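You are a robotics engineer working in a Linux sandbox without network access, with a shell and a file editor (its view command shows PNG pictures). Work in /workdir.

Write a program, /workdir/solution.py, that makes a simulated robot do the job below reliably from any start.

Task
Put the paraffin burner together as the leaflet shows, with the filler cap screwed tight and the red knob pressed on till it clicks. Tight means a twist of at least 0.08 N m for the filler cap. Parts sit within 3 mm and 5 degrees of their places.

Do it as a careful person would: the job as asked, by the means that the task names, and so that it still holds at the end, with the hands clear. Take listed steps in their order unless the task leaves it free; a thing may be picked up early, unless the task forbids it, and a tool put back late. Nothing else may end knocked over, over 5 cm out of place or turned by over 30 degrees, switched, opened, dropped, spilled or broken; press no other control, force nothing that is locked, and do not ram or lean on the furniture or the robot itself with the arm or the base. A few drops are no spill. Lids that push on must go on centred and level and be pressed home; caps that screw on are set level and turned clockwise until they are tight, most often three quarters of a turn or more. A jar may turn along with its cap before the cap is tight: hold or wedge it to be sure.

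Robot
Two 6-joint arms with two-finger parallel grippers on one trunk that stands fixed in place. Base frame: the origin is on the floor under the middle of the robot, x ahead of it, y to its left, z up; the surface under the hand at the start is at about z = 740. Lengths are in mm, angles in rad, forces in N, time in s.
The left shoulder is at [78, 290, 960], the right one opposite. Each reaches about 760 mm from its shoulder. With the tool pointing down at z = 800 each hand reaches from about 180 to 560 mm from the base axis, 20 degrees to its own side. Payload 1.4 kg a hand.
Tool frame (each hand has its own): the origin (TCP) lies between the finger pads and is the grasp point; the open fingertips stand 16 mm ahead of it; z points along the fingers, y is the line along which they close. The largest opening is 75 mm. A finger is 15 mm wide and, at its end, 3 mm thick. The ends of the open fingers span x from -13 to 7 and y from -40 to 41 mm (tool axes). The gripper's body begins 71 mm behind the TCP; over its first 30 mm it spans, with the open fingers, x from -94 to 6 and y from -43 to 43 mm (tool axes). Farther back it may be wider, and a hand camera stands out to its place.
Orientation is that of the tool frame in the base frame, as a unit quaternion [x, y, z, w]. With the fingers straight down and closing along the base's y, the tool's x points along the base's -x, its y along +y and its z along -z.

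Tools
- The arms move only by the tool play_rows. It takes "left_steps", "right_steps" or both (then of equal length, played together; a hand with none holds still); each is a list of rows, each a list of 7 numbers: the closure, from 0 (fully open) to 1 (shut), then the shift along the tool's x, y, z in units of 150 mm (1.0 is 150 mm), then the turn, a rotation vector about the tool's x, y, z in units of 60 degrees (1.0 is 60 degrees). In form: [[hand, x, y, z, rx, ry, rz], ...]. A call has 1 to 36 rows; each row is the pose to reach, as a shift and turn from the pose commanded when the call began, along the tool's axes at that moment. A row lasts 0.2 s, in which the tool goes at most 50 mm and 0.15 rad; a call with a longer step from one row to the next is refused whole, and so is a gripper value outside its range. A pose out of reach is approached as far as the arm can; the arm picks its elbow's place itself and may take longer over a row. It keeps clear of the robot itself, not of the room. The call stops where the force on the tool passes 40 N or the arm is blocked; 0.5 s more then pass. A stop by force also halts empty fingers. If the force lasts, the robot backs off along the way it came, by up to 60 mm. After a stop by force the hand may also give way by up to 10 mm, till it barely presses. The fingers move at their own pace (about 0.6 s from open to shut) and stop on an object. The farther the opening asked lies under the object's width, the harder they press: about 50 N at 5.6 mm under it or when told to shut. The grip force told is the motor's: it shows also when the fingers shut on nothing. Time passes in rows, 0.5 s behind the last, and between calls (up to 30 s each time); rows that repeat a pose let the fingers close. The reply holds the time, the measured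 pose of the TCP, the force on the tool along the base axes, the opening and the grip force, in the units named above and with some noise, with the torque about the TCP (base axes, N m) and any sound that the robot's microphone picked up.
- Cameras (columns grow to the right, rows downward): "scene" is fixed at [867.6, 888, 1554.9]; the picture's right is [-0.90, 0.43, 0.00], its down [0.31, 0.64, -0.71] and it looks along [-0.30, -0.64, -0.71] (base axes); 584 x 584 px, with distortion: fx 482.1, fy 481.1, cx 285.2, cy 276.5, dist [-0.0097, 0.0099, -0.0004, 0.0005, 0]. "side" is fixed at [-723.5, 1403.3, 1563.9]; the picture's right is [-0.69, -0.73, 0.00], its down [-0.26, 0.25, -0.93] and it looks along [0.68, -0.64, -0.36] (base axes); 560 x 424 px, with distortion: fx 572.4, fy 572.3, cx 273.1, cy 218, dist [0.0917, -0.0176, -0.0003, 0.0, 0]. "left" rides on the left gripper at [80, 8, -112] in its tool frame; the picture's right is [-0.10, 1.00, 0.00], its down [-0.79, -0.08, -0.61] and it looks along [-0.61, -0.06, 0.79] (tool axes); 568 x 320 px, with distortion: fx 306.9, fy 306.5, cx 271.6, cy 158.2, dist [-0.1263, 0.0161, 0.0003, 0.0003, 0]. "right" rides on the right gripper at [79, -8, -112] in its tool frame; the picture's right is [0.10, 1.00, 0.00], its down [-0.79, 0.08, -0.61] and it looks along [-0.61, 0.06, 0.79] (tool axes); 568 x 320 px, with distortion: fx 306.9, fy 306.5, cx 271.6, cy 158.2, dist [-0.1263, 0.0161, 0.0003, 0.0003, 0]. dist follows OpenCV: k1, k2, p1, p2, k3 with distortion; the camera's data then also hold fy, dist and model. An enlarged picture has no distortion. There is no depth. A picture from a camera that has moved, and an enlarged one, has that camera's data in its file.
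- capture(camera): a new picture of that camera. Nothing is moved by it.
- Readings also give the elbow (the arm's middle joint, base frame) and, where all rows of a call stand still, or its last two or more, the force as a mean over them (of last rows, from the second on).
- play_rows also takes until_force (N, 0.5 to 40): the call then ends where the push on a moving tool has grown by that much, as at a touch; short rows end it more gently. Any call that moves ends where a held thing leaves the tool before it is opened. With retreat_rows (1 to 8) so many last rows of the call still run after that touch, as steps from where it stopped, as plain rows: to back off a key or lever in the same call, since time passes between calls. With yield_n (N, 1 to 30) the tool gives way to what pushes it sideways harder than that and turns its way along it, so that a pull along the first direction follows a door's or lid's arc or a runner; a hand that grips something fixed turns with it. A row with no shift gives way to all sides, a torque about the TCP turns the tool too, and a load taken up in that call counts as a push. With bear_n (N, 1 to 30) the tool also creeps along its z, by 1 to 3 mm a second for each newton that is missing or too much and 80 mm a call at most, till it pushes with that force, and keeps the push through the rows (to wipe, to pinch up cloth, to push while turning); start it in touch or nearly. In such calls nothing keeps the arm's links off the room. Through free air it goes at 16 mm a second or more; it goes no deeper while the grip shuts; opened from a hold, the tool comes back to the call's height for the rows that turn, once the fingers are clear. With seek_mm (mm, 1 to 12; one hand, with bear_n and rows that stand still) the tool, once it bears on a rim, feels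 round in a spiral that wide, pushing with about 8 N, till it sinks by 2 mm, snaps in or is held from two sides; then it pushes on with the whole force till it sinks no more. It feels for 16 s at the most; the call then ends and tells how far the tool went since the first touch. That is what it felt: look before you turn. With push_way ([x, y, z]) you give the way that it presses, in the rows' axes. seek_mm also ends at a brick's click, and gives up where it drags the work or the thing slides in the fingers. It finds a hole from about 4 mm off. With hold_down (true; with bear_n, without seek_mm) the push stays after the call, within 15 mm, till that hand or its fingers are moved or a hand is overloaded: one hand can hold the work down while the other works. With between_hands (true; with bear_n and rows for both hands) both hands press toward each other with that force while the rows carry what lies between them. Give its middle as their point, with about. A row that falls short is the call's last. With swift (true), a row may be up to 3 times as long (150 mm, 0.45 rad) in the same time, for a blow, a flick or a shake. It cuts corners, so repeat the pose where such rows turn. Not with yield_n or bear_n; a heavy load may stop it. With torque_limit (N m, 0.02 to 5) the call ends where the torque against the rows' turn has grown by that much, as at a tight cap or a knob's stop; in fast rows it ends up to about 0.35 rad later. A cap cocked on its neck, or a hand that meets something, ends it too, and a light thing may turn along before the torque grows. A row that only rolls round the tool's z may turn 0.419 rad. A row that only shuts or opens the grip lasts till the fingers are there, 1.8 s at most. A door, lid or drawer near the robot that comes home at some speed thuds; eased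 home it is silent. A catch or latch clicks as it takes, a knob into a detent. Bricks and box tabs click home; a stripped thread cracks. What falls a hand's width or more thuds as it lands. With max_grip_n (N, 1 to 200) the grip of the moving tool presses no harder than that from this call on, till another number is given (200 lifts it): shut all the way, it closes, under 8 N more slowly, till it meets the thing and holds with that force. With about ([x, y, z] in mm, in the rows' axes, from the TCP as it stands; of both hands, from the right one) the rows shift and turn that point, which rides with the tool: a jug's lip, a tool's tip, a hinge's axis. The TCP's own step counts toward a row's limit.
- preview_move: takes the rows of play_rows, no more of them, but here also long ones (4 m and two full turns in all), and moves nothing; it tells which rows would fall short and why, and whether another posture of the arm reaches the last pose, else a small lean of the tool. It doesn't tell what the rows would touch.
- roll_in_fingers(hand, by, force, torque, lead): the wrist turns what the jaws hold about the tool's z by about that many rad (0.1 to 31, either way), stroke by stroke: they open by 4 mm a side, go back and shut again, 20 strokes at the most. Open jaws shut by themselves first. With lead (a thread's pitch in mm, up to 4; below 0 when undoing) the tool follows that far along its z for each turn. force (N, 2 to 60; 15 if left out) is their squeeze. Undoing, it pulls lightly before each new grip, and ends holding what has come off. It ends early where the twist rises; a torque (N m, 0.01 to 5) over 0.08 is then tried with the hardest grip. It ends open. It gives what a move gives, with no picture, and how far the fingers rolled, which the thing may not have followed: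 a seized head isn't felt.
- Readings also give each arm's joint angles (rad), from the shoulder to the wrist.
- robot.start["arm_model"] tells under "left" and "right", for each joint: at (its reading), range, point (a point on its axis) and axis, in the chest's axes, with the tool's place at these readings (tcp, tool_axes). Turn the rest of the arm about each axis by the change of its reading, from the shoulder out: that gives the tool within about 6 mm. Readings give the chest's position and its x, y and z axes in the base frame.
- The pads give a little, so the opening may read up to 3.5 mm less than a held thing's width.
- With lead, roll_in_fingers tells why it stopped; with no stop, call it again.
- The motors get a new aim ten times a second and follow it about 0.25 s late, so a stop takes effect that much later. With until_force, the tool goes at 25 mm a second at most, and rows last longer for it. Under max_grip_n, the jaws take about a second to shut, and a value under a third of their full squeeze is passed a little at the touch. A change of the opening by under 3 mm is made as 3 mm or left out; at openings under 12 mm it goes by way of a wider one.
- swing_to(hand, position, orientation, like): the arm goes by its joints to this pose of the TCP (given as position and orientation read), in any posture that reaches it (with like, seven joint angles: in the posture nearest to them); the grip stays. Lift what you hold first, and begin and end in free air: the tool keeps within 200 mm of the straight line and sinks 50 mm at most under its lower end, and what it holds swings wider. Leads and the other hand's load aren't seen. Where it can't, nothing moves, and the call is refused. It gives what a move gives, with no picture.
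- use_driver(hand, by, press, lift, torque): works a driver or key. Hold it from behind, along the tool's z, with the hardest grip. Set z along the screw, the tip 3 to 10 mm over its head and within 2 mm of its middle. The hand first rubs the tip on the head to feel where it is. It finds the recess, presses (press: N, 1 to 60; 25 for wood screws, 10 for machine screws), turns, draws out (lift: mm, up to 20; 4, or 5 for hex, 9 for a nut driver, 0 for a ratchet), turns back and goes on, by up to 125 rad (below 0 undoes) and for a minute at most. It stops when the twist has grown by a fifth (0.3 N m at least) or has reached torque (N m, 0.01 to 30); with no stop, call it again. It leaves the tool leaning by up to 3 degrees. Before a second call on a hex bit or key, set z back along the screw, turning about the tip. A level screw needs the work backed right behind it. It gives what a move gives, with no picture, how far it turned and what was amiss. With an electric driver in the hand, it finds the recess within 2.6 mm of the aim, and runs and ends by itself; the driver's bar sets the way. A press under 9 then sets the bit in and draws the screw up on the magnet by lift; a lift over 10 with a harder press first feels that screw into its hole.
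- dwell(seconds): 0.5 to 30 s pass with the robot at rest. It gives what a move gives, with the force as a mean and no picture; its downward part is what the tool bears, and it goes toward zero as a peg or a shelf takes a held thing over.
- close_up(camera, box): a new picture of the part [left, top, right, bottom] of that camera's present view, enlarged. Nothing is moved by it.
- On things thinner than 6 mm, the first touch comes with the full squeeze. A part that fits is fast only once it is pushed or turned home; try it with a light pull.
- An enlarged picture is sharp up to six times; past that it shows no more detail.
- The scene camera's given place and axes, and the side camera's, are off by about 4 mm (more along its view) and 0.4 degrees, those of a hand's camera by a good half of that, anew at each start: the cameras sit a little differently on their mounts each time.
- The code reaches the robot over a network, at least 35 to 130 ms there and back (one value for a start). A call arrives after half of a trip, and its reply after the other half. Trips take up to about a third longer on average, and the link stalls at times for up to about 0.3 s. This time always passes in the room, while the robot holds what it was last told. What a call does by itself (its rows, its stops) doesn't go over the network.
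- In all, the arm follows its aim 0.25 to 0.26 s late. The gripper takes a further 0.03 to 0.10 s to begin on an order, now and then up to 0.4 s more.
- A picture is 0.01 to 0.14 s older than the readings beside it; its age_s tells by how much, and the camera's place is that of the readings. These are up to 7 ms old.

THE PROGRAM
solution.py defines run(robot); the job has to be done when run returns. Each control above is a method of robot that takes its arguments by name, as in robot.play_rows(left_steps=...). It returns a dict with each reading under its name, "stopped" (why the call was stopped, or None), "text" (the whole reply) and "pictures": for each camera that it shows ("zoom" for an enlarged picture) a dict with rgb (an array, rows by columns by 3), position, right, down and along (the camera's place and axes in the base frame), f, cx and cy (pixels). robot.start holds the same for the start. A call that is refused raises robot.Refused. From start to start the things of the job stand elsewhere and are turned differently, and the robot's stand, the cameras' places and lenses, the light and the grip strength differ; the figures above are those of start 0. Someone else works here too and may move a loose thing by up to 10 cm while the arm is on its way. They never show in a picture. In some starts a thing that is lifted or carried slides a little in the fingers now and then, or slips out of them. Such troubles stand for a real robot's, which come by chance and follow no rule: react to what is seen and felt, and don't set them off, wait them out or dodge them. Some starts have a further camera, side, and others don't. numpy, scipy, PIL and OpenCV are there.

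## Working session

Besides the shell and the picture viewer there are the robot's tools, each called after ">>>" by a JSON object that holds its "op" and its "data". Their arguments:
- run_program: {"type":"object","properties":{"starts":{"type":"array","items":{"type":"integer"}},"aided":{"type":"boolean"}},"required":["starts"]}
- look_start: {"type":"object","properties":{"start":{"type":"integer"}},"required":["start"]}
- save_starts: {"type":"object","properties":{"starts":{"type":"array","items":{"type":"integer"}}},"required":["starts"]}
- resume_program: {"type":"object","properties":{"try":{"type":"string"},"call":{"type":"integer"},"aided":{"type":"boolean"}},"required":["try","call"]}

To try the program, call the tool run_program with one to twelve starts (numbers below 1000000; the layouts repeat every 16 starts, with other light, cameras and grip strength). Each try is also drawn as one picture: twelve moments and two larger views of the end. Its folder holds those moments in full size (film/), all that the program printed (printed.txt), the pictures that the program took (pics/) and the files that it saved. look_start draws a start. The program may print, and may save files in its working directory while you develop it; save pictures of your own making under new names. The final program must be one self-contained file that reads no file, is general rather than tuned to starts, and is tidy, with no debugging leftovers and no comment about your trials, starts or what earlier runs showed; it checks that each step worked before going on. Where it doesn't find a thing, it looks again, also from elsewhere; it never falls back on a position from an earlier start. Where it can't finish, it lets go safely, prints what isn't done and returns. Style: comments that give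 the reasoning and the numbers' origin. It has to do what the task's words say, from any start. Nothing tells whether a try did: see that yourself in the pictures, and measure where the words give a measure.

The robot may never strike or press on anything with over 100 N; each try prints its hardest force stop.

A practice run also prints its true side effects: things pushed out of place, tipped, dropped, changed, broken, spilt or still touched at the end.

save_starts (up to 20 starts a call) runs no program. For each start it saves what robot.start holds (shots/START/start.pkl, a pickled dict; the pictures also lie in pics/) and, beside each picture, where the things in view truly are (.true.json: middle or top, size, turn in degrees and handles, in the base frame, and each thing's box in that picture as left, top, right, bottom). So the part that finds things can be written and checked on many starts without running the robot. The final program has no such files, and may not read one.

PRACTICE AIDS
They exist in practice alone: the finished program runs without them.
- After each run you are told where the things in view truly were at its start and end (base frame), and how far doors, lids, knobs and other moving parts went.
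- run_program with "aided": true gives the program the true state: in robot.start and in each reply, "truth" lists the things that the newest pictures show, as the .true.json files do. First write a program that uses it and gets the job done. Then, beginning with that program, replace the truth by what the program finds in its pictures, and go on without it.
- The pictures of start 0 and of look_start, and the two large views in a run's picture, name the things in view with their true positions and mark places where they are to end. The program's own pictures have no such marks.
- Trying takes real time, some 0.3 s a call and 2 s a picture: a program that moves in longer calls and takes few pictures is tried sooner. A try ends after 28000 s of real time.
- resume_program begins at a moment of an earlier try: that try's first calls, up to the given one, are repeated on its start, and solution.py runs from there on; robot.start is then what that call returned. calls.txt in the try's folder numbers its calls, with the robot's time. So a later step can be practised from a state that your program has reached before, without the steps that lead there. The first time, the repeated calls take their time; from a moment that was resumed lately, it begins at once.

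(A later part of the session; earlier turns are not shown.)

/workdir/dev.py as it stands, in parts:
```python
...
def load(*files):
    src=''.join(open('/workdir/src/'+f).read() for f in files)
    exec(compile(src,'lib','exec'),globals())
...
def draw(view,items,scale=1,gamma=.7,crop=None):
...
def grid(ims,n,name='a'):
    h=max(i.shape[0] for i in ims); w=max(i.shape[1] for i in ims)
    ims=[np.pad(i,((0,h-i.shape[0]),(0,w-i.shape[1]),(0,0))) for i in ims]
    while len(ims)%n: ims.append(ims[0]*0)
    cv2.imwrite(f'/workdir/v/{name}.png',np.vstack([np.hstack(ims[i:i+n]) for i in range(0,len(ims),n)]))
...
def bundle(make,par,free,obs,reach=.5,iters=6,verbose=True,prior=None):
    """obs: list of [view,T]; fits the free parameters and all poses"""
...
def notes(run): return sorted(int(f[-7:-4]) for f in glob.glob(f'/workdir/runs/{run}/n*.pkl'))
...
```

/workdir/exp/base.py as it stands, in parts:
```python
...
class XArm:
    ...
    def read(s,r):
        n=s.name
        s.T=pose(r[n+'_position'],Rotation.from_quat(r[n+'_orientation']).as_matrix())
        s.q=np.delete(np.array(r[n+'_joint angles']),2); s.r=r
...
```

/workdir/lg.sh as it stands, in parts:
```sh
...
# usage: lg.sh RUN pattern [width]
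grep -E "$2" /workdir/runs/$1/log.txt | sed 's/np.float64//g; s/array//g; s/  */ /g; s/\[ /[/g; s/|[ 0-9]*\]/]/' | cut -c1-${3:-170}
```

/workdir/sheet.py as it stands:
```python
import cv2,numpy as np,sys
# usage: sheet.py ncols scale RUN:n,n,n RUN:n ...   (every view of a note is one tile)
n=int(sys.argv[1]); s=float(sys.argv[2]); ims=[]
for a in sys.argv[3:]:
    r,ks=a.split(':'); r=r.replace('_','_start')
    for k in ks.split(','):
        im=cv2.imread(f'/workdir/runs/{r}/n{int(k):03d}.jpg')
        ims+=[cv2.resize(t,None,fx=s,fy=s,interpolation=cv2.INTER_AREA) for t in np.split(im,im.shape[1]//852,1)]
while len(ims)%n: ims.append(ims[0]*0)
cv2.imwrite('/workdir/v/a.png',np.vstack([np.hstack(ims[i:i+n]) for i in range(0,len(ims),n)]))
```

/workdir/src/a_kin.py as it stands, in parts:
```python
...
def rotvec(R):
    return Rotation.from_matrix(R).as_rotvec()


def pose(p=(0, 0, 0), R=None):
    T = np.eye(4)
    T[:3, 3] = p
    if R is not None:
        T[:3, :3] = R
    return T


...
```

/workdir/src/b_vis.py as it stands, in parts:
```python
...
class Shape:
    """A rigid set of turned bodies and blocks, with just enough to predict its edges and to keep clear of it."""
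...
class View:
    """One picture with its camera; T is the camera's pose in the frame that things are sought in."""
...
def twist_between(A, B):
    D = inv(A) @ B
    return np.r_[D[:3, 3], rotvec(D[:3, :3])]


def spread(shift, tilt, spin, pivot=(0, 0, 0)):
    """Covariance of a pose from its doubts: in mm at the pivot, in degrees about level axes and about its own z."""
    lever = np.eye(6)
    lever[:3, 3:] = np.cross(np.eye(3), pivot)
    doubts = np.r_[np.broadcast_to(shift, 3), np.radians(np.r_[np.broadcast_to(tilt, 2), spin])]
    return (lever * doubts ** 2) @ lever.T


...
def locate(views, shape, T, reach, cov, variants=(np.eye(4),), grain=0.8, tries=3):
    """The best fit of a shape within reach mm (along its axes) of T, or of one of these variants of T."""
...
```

View /workdir/v/a.png

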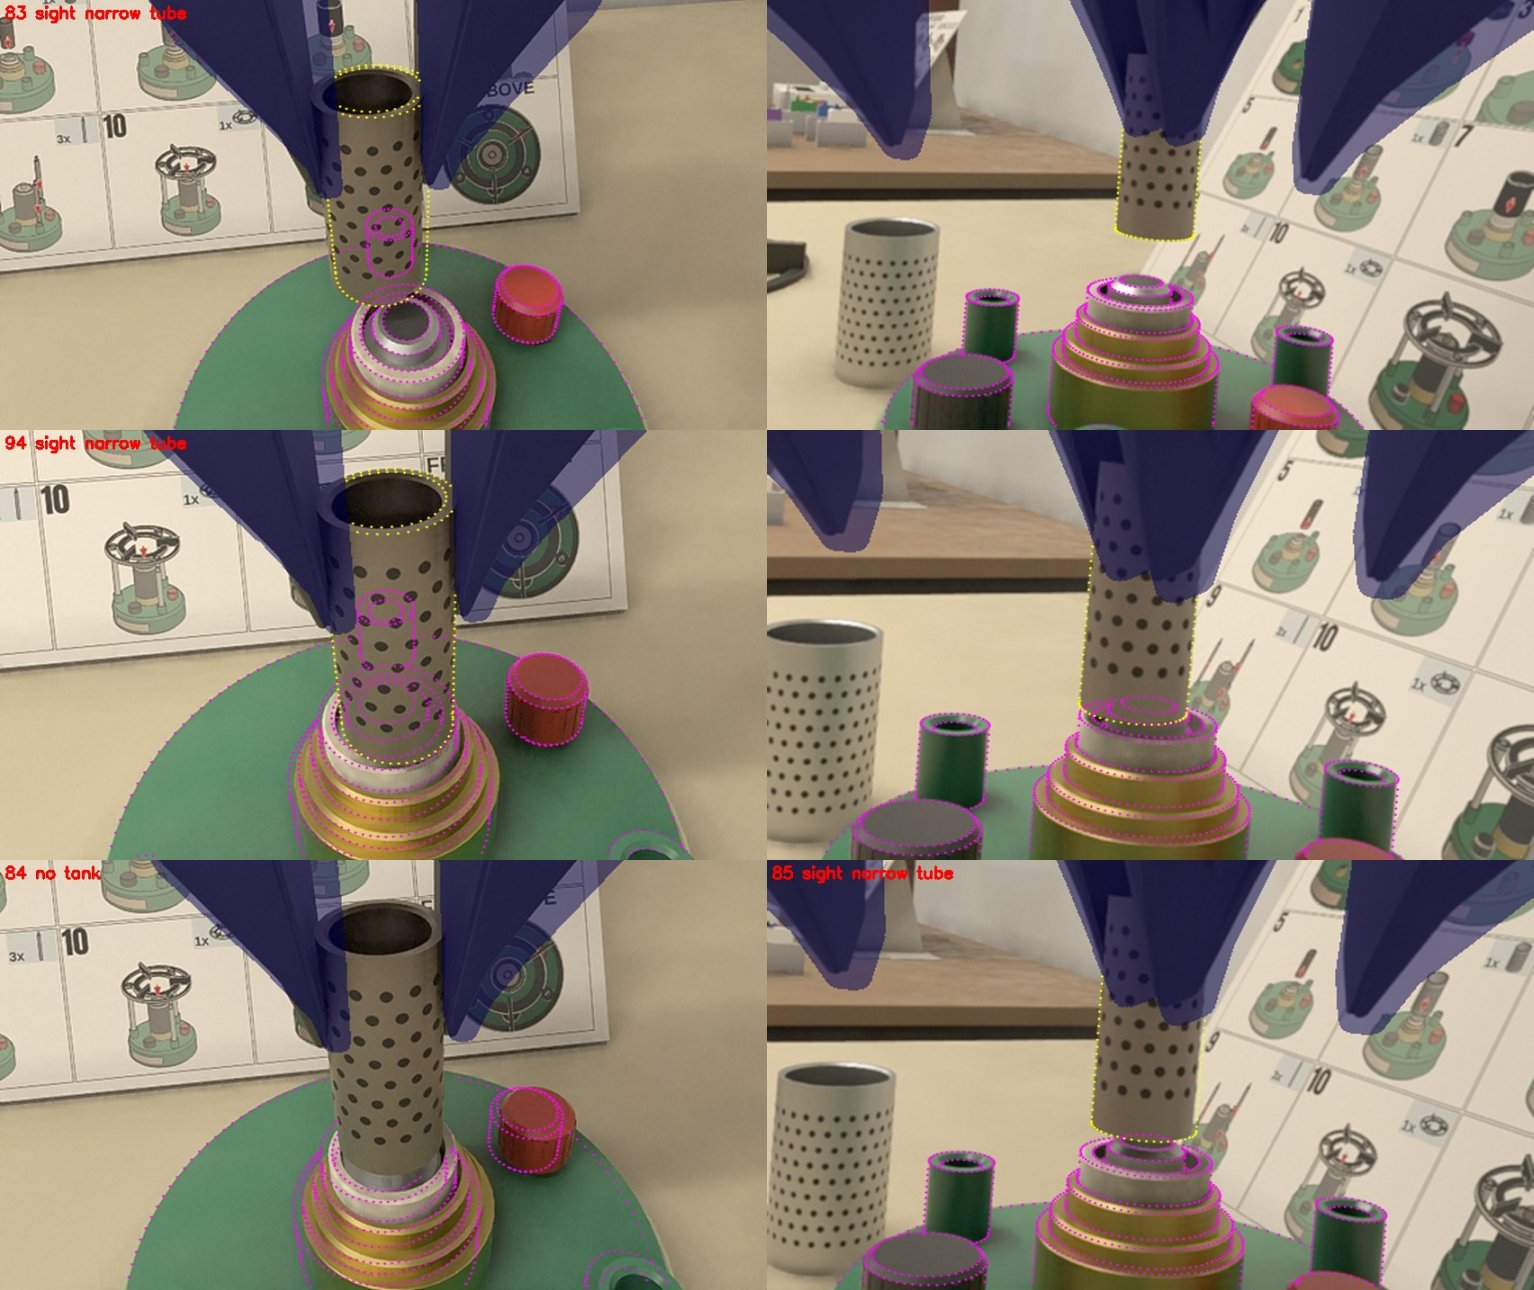

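```bash
cd /workdir && cat > /tmp/a.py <<'E'
exec(open('/workdir/dev.py').read())
np.set_printoptions(precision=1,suppress=True,linewidth=200,formatter={'float':lambda x:'%5.1f'%x})
run=sys.argv[1]
for n in notes(run):
    if not int(sys.argv[2])<=n<=int(sys.argv[3]): continue
    r=pickle.load(open(f'runs/{run}/n{n:03d}.pkl','rb'))
    if r['tag'].startswith('sight') and len(r['views'])==2:
        v=r['views'][0]; print(n,r['tag'][6:12],v['arm'][0],np.degrees(v['q']),'%.2f'%r['rest'][0],r['rest'][2],'%.2f'%r['rest'][7])
E
python3 /tmp/a.py 016_start57 1 230
```

```text
33 knob l [  7.7  52.4  59.2  45.4  94.8  17.1] 0.66 [ -1.6  -0.5   0.7] 0.32
34 knob l [  7.7  53.5  61.1  42.6  95.4  17.7] 0.73 [ -2.0  -3.1   0.4] 0.63
35 knob l [  8.3  53.3  61.6  42.5  95.3  17.9] 0.77 [ -1.5  -2.4   0.5] 0.68
42 filler l [  0.1  47.9  66.0  60.8  87.6   3.1] 0.64 [ -1.1  -0.9   0.0] 0.60
43 filler l [  0.7  49.2  67.4  59.1  87.8   3.1] 0.60 [ -0.6  -1.1  -0.2] 0.72
44 filler l [  0.8  49.3  66.3  59.7  87.7   3.1] 0.59 [ -1.1  -1.4  -0.1] 0.70
45 filler l [  0.7  49.6  66.6  59.6  87.7   3.2] 0.61 [ -0.9  -1.0  -0.1] 0.69
46 filler l [  0.9  50.2  68.3  57.2  88.4   3.6] 0.62 [ -1.3  -0.8  -1.0] 0.72
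58 wick l [  0.7  51.5  49.6  63.5  87.0   2.7] 0.72 [ -4.1  -1.9   2.1] 0.37
59 wick l [  1.2  50.9  55.2  58.9  87.5   3.4] 0.64 [ -2.6  -3.2   1.4] 0.51
60 wick l [  1.5  51.1  55.9  57.7  87.6   3.3] 0.64 [ -2.8  -2.6   1.3] 0.55
61 wick l [  1.4  51.0  55.8  58.0  87.5   3.5] 0.64 [ -2.7  -3.0   1.3] 0.55
62 wick l [  1.4  52.9  62.6  48.9  87.6   3.4] 0.70 [ -1.7  -1.7   0.1] 0.61
73 collar l [  0.9  51.3  52.5  61.1  87.8   3.2] 0.55 [ -3.3  -2.1   2.0] 0.27
74 collar l [  1.3  50.8  57.0  56.5  88.0   3.4] 0.54 [ -2.0  -3.2   1.2] 0.59
75 collar l [  1.5  51.5  55.8  57.3  87.7   3.0] 0.55 [ -2.5  -3.4   1.3] 0.57
76 collar l [  1.6  53.7  63.0  47.8  88.2   3.4] 0.58 [ -1.3  -1.4   0.4] 0.55
83 narrow l [  0.5  53.0  42.6  68.5  87.2   2.7] 0.41 [ -6.1  -6.7   3.8] 0.36
93 narrow l [  0.8  53.6  41.3  69.9  87.8   3.5] 0.41 [ -6.7  -6.9   3.2] 0.54
94 narrow l [  1.7  49.7  52.5  62.8  87.7   4.0] 0.32 [ -2.6  -4.3   1.7] 0.48
102 narrow l [  1.2  53.2  42.3  69.2  87.8   3.7] 0.38 [ -5.0  -7.1   1.3] 0.53
103 narrow l [  1.8  47.3  55.3  60.3  87.8   4.1] 0.38 [ -0.9  -4.6  -1.0] 0.45
104 narrow l [  1.8  48.3  54.0  60.1  88.0   4.2] 0.37 [ -2.4  -4.3   1.2] 0.54
110 narrow l [  1.3  53.7  40.7  70.5  87.9   3.5] 0.37 [ -4.9  -7.0   1.7] 0.51
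111 narrow l [  1.8  49.0  52.7  62.4  88.2   3.8] 0.36 [ -2.8  -4.3   2.0] 0.49
124 narrow l [  0.9  42.0  64.2  50.7  88.0   3.3] 0.39 [  2.3  -0.5  -1.4] 0.42
125 narrow l [  0.8  42.6  66.6  47.6  87.7   3.6] 0.41 [  0.5  -1.9  -0.1] 0.53
126 narrow l [  1.2  42.5  66.5  48.0  87.9   3.7] 0.41 [  0.4  -2.7   0.1] 0.61
127 narrow l [  1.4  42.8  66.0  48.6  87.8   3.8] 0.39 [ -0.6  -2.5   1.0] 0.49
128 narrow l [  1.6  43.6  64.4  49.9  88.4   3.9] 0.41 [ -0.8  -3.3   1.0] 0.53
129 narrow l [  1.6  43.5  67.9  45.9  88.8   3.9] 0.41 [  0.4  -2.6  -0.6] 0.56
136 wide t l [  0.3  44.5  44.6  68.5  87.5   3.2] 0.51 [ -2.3  -7.0   1.5] 0.49
145 wide t l [  1.5  42.9  69.7  44.6  88.3   3.7] 0.46 [  1.0  -1.0  -0.9] 0.62
156 jacket l [  0.8  44.7  43.5  69.3  87.8   3.2] 0.43 [ -2.4  -6.4  -0.2] 0.41
157 jacket l [  1.7  41.5  51.2  63.9  87.8   4.1] 0.50 [ -0.9  -3.5   1.6] 0.47
158 jacket l [  1.5  43.2  48.1  65.7  87.9   3.6] 0.45 [ -1.0  -4.8   2.1] 0.47
159 jacket l [  1.6  43.3  48.1  66.0  88.2   3.7] 0.50 [ -1.8  -4.5   2.2] 0.45
160 jacket l [  1.5  42.3  50.1  64.6  88.0   3.3] 0.53 [ -1.6  -4.2   2.3] 0.45
161 jacket l [  1.7  43.1  69.7  44.4  88.8   3.3] 0.47 [  1.3  -0.9  -1.0] 0.62
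162 jacket l [  1.4  43.0  70.3  43.6  88.3   3.3] 0.45 [  1.2   0.3  -0.8] 0.64
169 spread l [  0.7  42.9  53.8  60.1  87.6   3.0] 0.31 [  0.1  -2.5  -3.6] 0.29
170 spread l [  0.9  42.1  58.4  57.1  87.2   3.5] 0.34 [  0.5  -3.4  -2.6] 0.48
171 spread l [  1.5  41.7  59.4  56.3  87.8   3.8] 0.32 [  0.9  -2.9  -3.1] 0.45
172 spread l [  1.2  41.8  58.8  56.7  87.2   3.4] 0.32 [  0.8  -3.1  -2.9] 0.39
173 spread l [  1.5  42.2  61.9  53.3  88.4   3.9] 0.37 [  1.9  -1.6  -4.1] 0.44
180 leg l [  1.0  44.9  59.2  36.4  86.8   2.5] 0.25 [ -0.9  -2.7  -0.7] 0.57
181 leg l [  1.1  46.7  58.3  36.6  87.2   2.8] 0.45 [ -2.5  -3.7  -0.5] 0.54
182 leg l [  1.2  46.9  57.8  37.0  87.3   3.0] 0.45 [ -2.7  -4.1  -0.3] 0.49
185 leg l [  1.0  48.1  56.0  38.5  87.2   2.7] 0.27 [ -1.2  -4.4  -1.0] 0.50
187 leg l [  0.8  47.6  54.7  40.8  87.2   2.6] 0.41 [ -1.2  -2.5  -0.9] 0.49
188 leg l [  1.2  46.8  58.7  36.8  87.4   2.7] 0.45 [ -2.6  -3.0   0.1] 0.50
189 leg l [  1.3  47.1  57.1  37.8  87.5   2.8] 0.46 [ -2.3  -3.9   0.1] 0.50
190 leg l [  1.6  47.3  57.5  37.4  88.0   2.8] 0.42 [ -2.4  -3.3   0.1] 0.48
194 leg l [  0.9  46.9  58.1  36.7  87.2   2.6] 0.42 [ -2.5  -3.1   0.0] 0.47
195 leg l [  1.2  47.4  56.9  37.8  87.2   3.0] 0.47 [ -2.5  -3.4   0.0] 0.52
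196 leg l [  1.1  47.0  58.2  36.7  87.3   3.4] 0.46 [ -2.3  -3.2   0.1] 0.49
200 leg l [  0.8  47.0  58.7  36.0  86.8   2.9] 0.42 [ -1.9  -3.1   0.2] 0.53
201 leg l [  1.3  47.8  56.4  38.0  87.1   3.0] 0.43 [ -2.3  -3.9  -0.1] 0.55
202 leg l [  1.4  46.5  58.6  36.4  87.4   2.9] 0.47 [ -1.9  -3.1  -0.3] 0.49
203 leg l [  1.2  46.9  57.9  36.8  87.2   3.2] 0.43 [ -2.0  -3.3  -0.0] 0.51
```

```bash
cd /workdir && awk '/plan leg/{f=1} f{print} /TROUBLE leg/{n++; if(n>=4) exit}' runs/016_start57/log.txt | sed 's/np.float64//g; s/array//g; s/  */ /g; s/\[ /[/g; s/|[ 0-9]*\]/]/; s/\(\.[0-9]\)[0-9]*/\1/g' | grep -E " off | at \[|TROUBLE|plan" | cut -c1-130 | tail -42;  python3 sheet.py 2 0.9 016_57:182,203
```

```text
[2683] off [-3.8 -0.2 14.2] tilt [0.3 0.7] sd [0.5 0.5 0.2 0.3 0.5 0.0]
[2698] off [-1.9 -1.7 3.3] tilt [0.1 0.1] sd [0.5 0.7 0.3 0.4 0.5 0.0]
[2714] off [0.3 1.0 9.2] tilt [-0.0 -0.1] sd [0.5 0.6 0.2 0.4 0.5 0.0]
[2726] off [0.3 -0.1 4.8] tilt [0.4 -0.1] sd [0.6 0.7 0.2 0.5 0.5 0.0]
[2726] at [0.0 -0.3 28.8] tilt [0.0 -0.5] push 0 F [0. 0.1 -0.7] dq [2.1 -3.4 4.7 -13.3 3.0 6. ] w 12.1
[2729] at [2.0 0.2 24.7] tilt [-0.3 -0.1] push 0 F [3.7 -1.2 0.6] dq [0.9 -3.2 -1.5 -0.4 -1.6 4.2] w 12.1
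[2730] at [4.3 -0.1 23.6] tilt [-0.9 -0.1] push 0 F [0.1 -0.1 1.4] dq [0.1 -0.4 0.4 3.8 -2.0 3.6] w 12.1
[2731] at [4.8 -0.5 23.7] tilt [-1.0 -0.1] push 0 F [1.4 0.8 2.5] dq [-0.6 0.4 2.2 3.1 -2.5 3.0] w 12.1
[2732] at [6.5 -0.4 23.8 ] tilt [-1.7 -0.1] push 0 F [1.8 0. 2.3] dq [-0.4 11.2 -11.5 18.0 -2.4 3.1] w 12.1
[2736] at [4.6 -0.7 24.3] tilt [-0.9 -0.1 ] push 2 F [4.3 -0.6 3.4] dq [-1.4 14.0 14.6 23.1 -4.4 -1.5] w 12.1
[2741] at [3.5 0. 22.3] tilt [-0.7 -0.2] push 4 F [-1.8 -1.7 5.6] dq [-1.4 28.4 14.8 51.3 -6.1 -2.1] w 12.1
[2745] at [4.3 1.2 23.6] tilt [-1.0 -0.1] push 4 F [4.8 -0.7 6. ] dq [1.1 31.3 20.4 46.4 -5. -1.6] w 12.1
[2750] at [4.4 1.2 22.6 ] tilt [-1.0 -0.4] push 7 F [1.4 -0.6 8. ] dq [-1.0 52.7 23.8 92.8 -8.1 -1.6] w 12.1
[2755] at [4.4 1.2 22.8 ] tilt [-0.9 -0.2] push 7 F [1.7 -0.3 9.2] dq [0.3 48.3 38.2 80.0 -5.0 -1.9] w 12.1
[2758] TROUBLE leg the leg won't go into its place
[2788] off [2.3 -1.0 19.0] tilt [0.1 0.4] sd [1.3 1.9 3. 0.6 0.6 0.0]
[2805] off [-3.1 2.7 6.3] tilt [-0.0 -0.5 ] sd [0.6 0.7 0.3 0.5 0.5 0.0]
[2821] off [0.6 0.9 7.6 ] tilt [-0.0 0.1] sd [0.5 0.6 0.3 0.4 0.5 0.0]
[2836] off [-0.4 0.3 4.7] tilt [-0.1 0.0] sd [0.6 0.8 0.3 0.6 0.5 0.0]
[2836] at [0.0 0.5 28.7] tilt [-0.0 0.2] push 0 F [0.6 -0.3 0.9] dq [5.0 -2. -1.3 -8.3 4.9 1.3] w 12.0
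[2840] at [0.7 -1.9 23.6] tilt [-0.2 0.1] push 0 F [-5.2 0.5 0.1] dq [2.3 -0.0 -13.2 5.2 3.4 -4.3] w 12.1
[2841] at [2.1 -2.0 24.6] tilt [-0.5 0.0] push 0 F [-0.1 -0.2 0.8] dq [1.0 3.5 1.0 -6.5 0.7 -5.2] w 12.0
[2842] at [3.3 -1.8 23.6] tilt [-0.6 0.0] push 0 F [-5.2 0.1 -1.1] dq [1.4 0.9 8.8 -9.8 0.9 -4.9] w 12.1
[2847] at [4.3 -1.2 23.6] tilt [-0.9 -0.4] push 2 F [2.6 -0.6 4.7] dq [-1.7 16.5 4.3 30.4 -5.9 -1.9] w 12.0
[2851] at [3.5 -0.1 23.3] tilt [-0.5 -0.2] push 4 F [1.6 -0.7 6.2] dq [1.2 24.3 27.6 39.4 -3.5 -5.1] w 12.0
[2856] at [2.6 0.3 22.2] tilt [-0.4 -0.7] push 7 F [0.3 -0.5 7.4] dq [-1.9 46.3 37.1 74.6 -9.9 -3.5 ] w 12.0
[2861] at [3.6 1.1 22.6] tilt [-0.8 -0.6] push 7 F [2. -0.5 7.6] dq [0.7 52.7 28.2 83.8 -6.3 -0.7 ] w 12.0
[2864] TROUBLE leg the leg won't go into its place
[2894] off [1.0 1.9 21.2] tilt [0.1 -0.4] sd [1.3 1.9 3. 0.6 0.6 0.0]
[2913] off [-1.6 1.8 3.5] tilt [-0.4 -0.2] sd [0.5 0.6 0.3 0.3 0.4 0.0]
[2928] off [1.9 0.0 6. ] tilt [-0.1 0.5] sd [0.5 0.6 0.2 0.3 0.4 0.0]
[2943] off [1.1 -0.0 8.3 ] tilt [-0.0 -0.3] sd [0.6 0.8 0.3 0.6 0.6 0.0]
[2959] off [0.9 0.5 7.7] tilt [-0.2 -0.0] sd [0.6 0.7 0.2 0.4 0.5 0.0]
[2959] at [0.8 -0.5 31.7] tilt [-0.1 0.1] push 0 F [-1.7 0.9 0. ] dq [1.9 -4.6 -0.6 -9.2 6.0 2.0] w 12.0
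[2962] at [-0.4 0.1 25.3] tilt [0.1 0.1] push 0 F [4.6 -1.2 0. ] dq [3.5 -7.0 -6.7 -3.1 8.1 -0.0] w 12.0
[2963] at [1.8 0.3 24.0] tilt [-0.6 0.1] push 0 F [2.5 0.4 1.1] dq [3.7 4.4 -14.1 6.7 8.2 0.0] w 12.0
[2964] at [2.2 -0.0 23.6] tilt [-0.8 0.1] push 0 F [-4.5 0. 0.5] dq [3.2 8.7 -20.5 12.7 9.1 1.1] w 12.0
[2965] at [3.0 0.1 23.9] tilt [-1.0 0.1] push 0 F [-0.1 -0.8 -0.2] dq [3.3 10.9 -11.0 4.1 7.9 -0.2] w 12.0
[2970] at [1.9 0.3 23.9] tilt [-0.4 -0.2] push 2 F [3. -0.2 3.2] dq [-0.6 13.5 10.1 17.0 -1.7 -2.1] w 12.0
[2975] at [2.6 0.4 23.2] tilt [-0.6 -0.2] push 4 F [1.9 -0.4 5.6] dq [-0.9 28.6 13.2 47.9 -2.8 -4.8] w 12.0
[2979] at [2.2 1.5 22.6] tilt [-0.4 -0.5] push 7 F [0.6 -0.4 8.9] dq [-1.1 47.1 33.7 75.8 -4.1 -1.7] w 12.0
[2983] TROUBLE leg the leg won't go into its place
```

View /workdir/v/a.png

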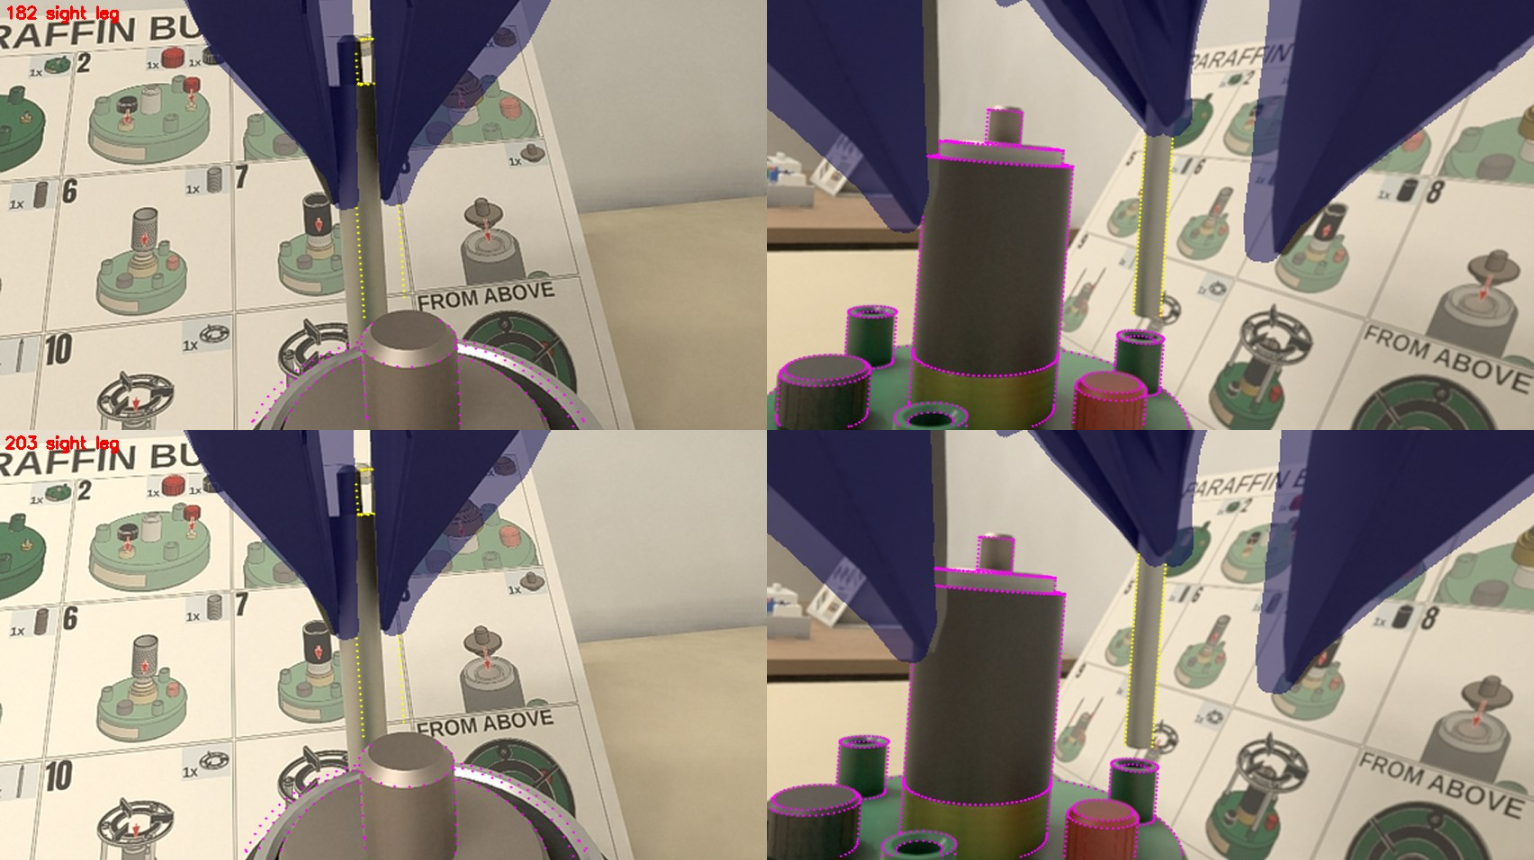

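```bash
cd /workdir && awk '/plan leg/{f=1} f{print}' runs/016_start57/log.txt | sed 's/np.float64//g; s/array//g; s/  */ /g; s/\[ /[/g; s/|[ 0-9]*\]/]/; s/\(\.[0-9]\)[0-9]*/\1/g' | grep -A17 "set down" | grep -v settle | cut -c1-130 | head -34
```

```text
[2983] set down at [500. 40.] 19.8 22.2
[3011] #204 load leg 0.3 77 0.0 [46.9 1.6 24.3 0.2 -23.9 -0.0]
[3018] at [-0.2 0.0 11.3] tilt [0.0 -0.0] push 0 F [-0.1 -0.8 0.1] dq [1.6 7.4 -1.5 -1.6 3.9 0.1] w 12.0
[3019] at [-1.0 -0.6 9.4] tilt [0.2 -0.0] push 0 F [-2.7 0.1 1.9] dq [-0.4 7.8 4.8 -12.6 1.1 -4.6] w 12.0
[3020] at [-1.1 -0.3 9.6] tilt [0.2 -0.0] push 0 F [1.4 -0.7 3. ] dq [0.1 10.4 8.7 -19.0 0.8 -5.9] w 12.0
[3021] at [-0.9 -0.3 9.4] tilt [0.2 -0.0] push 0 F [0.6 -1.1 4.4] dq [0.0 12.7 15.3 -27.8 0.7 -6.0] w 12.1
[3025] at [1.7 1.1 8.8 ] tilt [-0.4 -0.4] push 2 F [2. -0.6 5.4] dq [-0.6 25.3 3.3 4.2 -3.9 -5.2] w 12.1
[3030] plan leg 12.4 left 52.0 direct takes 0.7 mounts 11.2 direct 12.4
[3042] #205 see leg 0.4 172 2.4 [-12.4 9.1 -1.2] 20
[3042] #206 see leg holder 0.7 560 0.3 [5.2 2.0 2.1] 20
[3053] #207 see leg 0.0 97 5.0 [-0.4 7.3 -2.4] 10
[3053] grasp miss [-23.7 0.1 -49.4 -0.3 0.0 -0.3]
--
[3549] set down at [500. 40.] 21.7 inf
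[3576] #234 load leg 0.8 207 0.8 [-1.0 2.6 0.1 -0.2 0.6 -0.0]
[3589] at [2.9 -0.2 16.8] tilt [-0.7 -0.0] push 0 F [2.2 -0.6 6.3] dq [0.4 32.1 12.2 13.4 2.4 -0.3] w 11.9
[3590] at [2.9 0.2 16.2] tilt [-0.6 0.0] push 0 F [-1. 0.4 5.9] dq [0.5 37.3 10.3 21.7 0.6 -3.2] w 11.9
[3591] at [3.6 0.5 16.1] tilt [-0.7 -0.0] push 0 F [-0.7 1.1 7.5] dq [0.6 42.6 16.2 12.5 0.6 -1.1] w 12.0
[3596] at [7.0 0.4 16.4] tilt [-1.1 -0.3] push 2 F [2.4 -2.1 7.8] dq [-2.6 43.7 27.1 44.0 -4.9 -3.9] w 12.0
[3649] guess leg 0.0 [714.6 136.2]
[3657] #235 see leg 0.1 169 0.5 [29.2 0.3 0.5] 30
[3657] guess leg 0.0 [600.6 169.2]
[3660] #236 see leg 0.1 171 0.2 [-31.4 14.8 -0.1] 30
[3660] guess leg 0.0 [435.6 -145.7]
[3665] #237 see leg 0.0 0 0.2 [0. 0. 0.] 30
[3665] guess leg 0.0 [576.6 -163.7]
```

```bash
cd /workdir && cat > /tmp/a.py <<'E'
exec(open('/workdir/dev.py').read())
ims=[]
for n in range(16):
    s=pickle.load(open(f'shots/{n}/start.pkl','rb'))
    for name in ('left','right'):
        T=pose(s[name+'_position'],Rotation.from_quat(s[name+'_orientation']).as_matrix())
        v=View(s['pictures'][name],T)
        if n<6: print(n,name,v.T[:3,3],np.degrees(rotvec(v.T[:3,:3])),v.f,v.c,s[name+'_width'])
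        w=s[name+'_width']/2
        sh=Shape(lines=[(6,k*w,-57,6,k*w,16) for k in (1,-1)]+[(6,k*w,16,-3,k*w,16) for k in (1,-1)]+[(-13,k*w,0,-3,k*w,16) for k in (1,-1)]+[(-13,k*w,0,-27,k*w,-20) for k in (1,-1)]+[(-55,k*w,-45,-27,k*w,-20) for k in (1,-1)])
        if n in (0,9) : ims.append(draw(v,[(sh,np.eye(4))],1.5,.5))
grid(ims,2)
E
python3 /tmp/a.py
```

```text
0 left [  78.82    8.34 -112.67] [-28.59 -31.28  91.66] [306.9 306.5] [271.6 158.2] 75.1
0 right [  80.17   -7.08 -111.36] [-30.66 -27.72  81.08] [306.9 306.5] [271.6 158.2] 75.1
1 left [  78.26    8.91 -112.2 ] [-28.33 -31.37  91.64] [306.9 306.5] [271.6 158.2] 74.9
1 right [  80.38   -7.11 -111.7 ] [-30.59 -27.65  81.01] [306.9 306.5] [271.6 158.2] 74.9
2 left [  78.42    8.49 -112.9 ] [-28.33 -31.32  91.7 ] [306.9 306.5] [271.6 158.2] 75.1
2 right [  80.38   -7.03 -111.39] [-30.53 -27.66  81.07] [306.9 306.5] [271.6 158.2] 75.1
3 left [  78.37    8.44 -112.68] [-28.59 -31.4   91.78] [306.9 306.5] [271.6 158.2] 74.9
3 right [  80.7    -6.99 -111.08] [-30.65 -27.86  81.11] [306.9 306.5] [271.6 158.2] 74.9
4 left [  78.48    8.53 -112.38] [-28.47 -31.33  91.69] [306.9 306.5] [271.6 158.2] 74.9
4 right [  80.35   -6.97 -111.2 ] [-30.57 -27.71  80.97] [306.9 306.5] [271.6 158.2] 74.9
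5 left [  78.4     8.78 -112.39] [-28.44 -31.29  91.76] [306.9 306.5] [271.6 158.2] 74.9
5 right [  80.27   -7.13 -111.3 ] [-30.52 -27.61  81.02] [306.9 306.5] [271.6 158.2] 74.9
```

View /workdir/v/a.png

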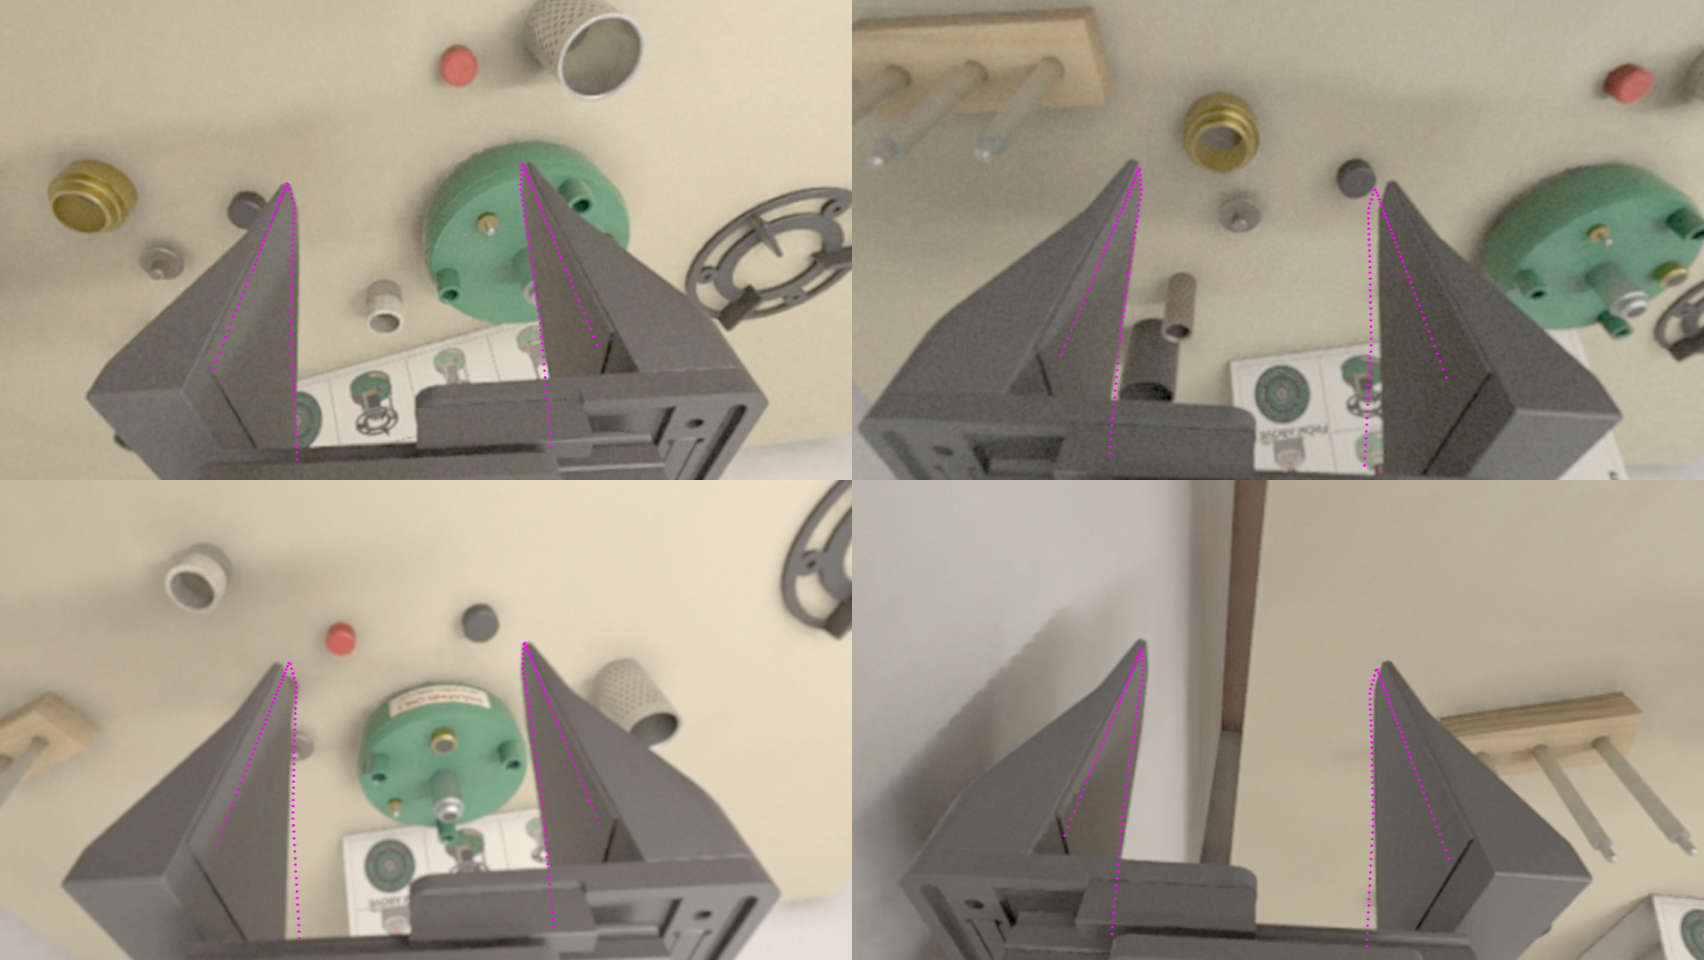

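```bash
cd /workdir && cat > /tmp/a.py <<'E'
exec(open('/workdir/dev.py').read())
ZI=[15,8,0,-12,-25,-38]; ZO=[14,0,-15,-30,-42,-54]
par={**{'i%d'%k:np.interp(-z,[-16,0,20,45],[-3,-13,-27,-55]) for k,z in enumerate(ZI)},**{'o%d'%k:np.interp(-z,[-16,0,20,45,57],[3,5,13,25,27]) for k,z in enumerate(ZO)},'tip':16.}
def make(p):
    L=[]
    for s in (1,-1):
        a=[(p['i%d'%k],s*37.5,z) for k,z in enumerate(ZI)]; b=[(6,s*(37.5+p['o%d'%k]),z) for k,z in enumerate(ZO)]
        L+=[(*u,*v) for c in (a,b) for u,v in zip(c,c[1:])]+[(5,s*38,p['tip'],5,s*39.5,p['tip'])]
    return Shape(lines=L)
obs=[]
for n in range(16):
    s=pickle.load(open(f'shots/{n}/start.pkl','rb'))
    for name in ('left','right'):
        T=pose(s[name+'_position'],Rotation.from_quat(s[name+'_orientation']).as_matrix())
        v=View(s['pictures'][name],T); cov=spread(2.5,.25,.25,v.T[:3,3])
        f=locate([v],make(par),np.eye(4),7,cov,grain=1.3)
        obs.append([v,f.T,cov,np.eye(4)])
for reach in (3,2,1.2,.8,.6): 
    par=bundle(make,par,list(par),obs,reach,4)
    if reach>1:
        for o in obs: o[1]=locate([o[0]],make(par),np.eye(4),7,o[2],grain=.8).T
D=[]
for o in obs:
    f=locate([o[0]],make(par),np.eye(4),7,o[2]); D.append(np.r_[twist_between(np.eye(4),f.T)*[1,1,1,57,57,57],f.support,f.count,np.sqrt(np.diag(f.cov))[:3]]); o[1]=f.T
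D=np.array(D); print(D[:12]); print('mean L',D[::2].mean(0)); print('mean R',D[1::2].mean(0)); print(D.std(0), D[:,6].min())
grid([draw(o[0],[(make(par),o[1])],1.5,.5) for o in obs[:2]+obs[18:20]],2)
E
python3 /tmp/a.py
```

```text
support 0.857 {'i0': -3.73, 'i1': -10.58, 'i2': -16.94, 'i3': -25.83, 'i4': -32.44, 'i5': -44.02, 'o0': 3.73, 'o1': 4.6, 'o2': 8.92, 'o3': 14.94, 'o4': 20.16, 'o5': 24.76, 'tip': 16.37}
support 0.83 {'i0': -3.3, 'i1': -11.46, 'i2': -17.2, 'i3': -26.06, 'i4': -33.15, 'i5': -43.47, 'o0': 3.31, 'o1': 4.3, 'o2': 8.42, 'o3': 14.39, 'o4': 19.69, 'o5': 24.22, 'tip': 15.58}
support 0.754 {'i0': -3.32, 'i1': -11.83, 'i2': -17.56, 'i3': -26.26, 'i4': -33.6, 'i5': -43.72, 'o0': 3.01, 'o1': 3.99, 'o2': 7.98, 'o3': 13.94, 'o4': 19.26, 'o5': 23.81, 'tip': 14.87}
support 0.693 {'i0': -3.53, 'i1': -12.0, 'i2': -17.76, 'i3': -26.43, 'i4': -33.78, 'i5': -43.98, 'o0': 2.83, 'o1': 3.8, 'o2': 7.72, 'o3': 13.69, 'o4': 19.01, 'o5': 23.57, 'tip': 14.49}
support 0.693 {'i0': -3.58, 'i1': -12.03, 'i2': -17.79, 'i3': -26.46, 'i4': -33.78, 'i5': -44.0, 'o0': 2.76, 'o1': 3.79, 'o2': 7.71, 'o3': 13.65, 'o4': 18.99, 'o5': 23.51, 'tip': 14.45}
[[  0.32   0.67   1.68  -0.04   0.02  -0.02   0.65 152.     0.24   0.17   0.57]
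 [  6.78   1.26  -4.17   0.08   0.04  -0.1    0.64 152.     0.22   0.17   0.54]
 [ -0.36   0.14  -0.2    0.08   0.02  -0.07   0.73 152.     0.23   0.17   0.56]
 [  3.57  -1.25  -1.31  -0.01   0.01   0.04   0.75 152.     0.22   0.16   0.51]
 [ -1.98  -0.44   0.23  -0.03  -0.04   0.01   0.68 152.     0.24   0.17   0.58]
 [  1.4    0.94   0.59  -0.03  -0.     0.     0.75 152.     0.23   0.17   0.53]
 [  1.89   2.83  -2.89  -0.13  -0.03   0.     0.67 152.     0.22   0.17   0.55]
 [  2.52  -1.99   1.96   0.01   0.04   0.06   0.75 152.     0.22   0.17   0.53]
 [ -0.43   1.02  -0.72  -0.01  -0.02  -0.04   0.69 152.     0.23   0.18   0.57]
 [  2.29  -0.75  -0.29   0.14   0.01  -0.04   0.72 152.     0.22   0.16   0.53]
 [ -1.32  -1.17   4.28   0.05   0.06  -0.03   0.69 152.     0.24   0.18   0.61]
 [  1.59   2.96   3.04  -0.     0.06  -0.06   0.67 152.     0.23   0.17   0.57]]
mean L [  0.46   0.16  -0.93  -0.04  -0.     0.     0.68 152.     0.23   0.17   0.57]
mean R [  2.26   0.31   0.99   0.03   0.04  -0.01   0.71 152.     0.23   0.17   0.55]
[1.78 1.43 2.3  0.07 0.04 0.05 0.03 0.   0.01 0.   0.02] 0.6355887534045571
```

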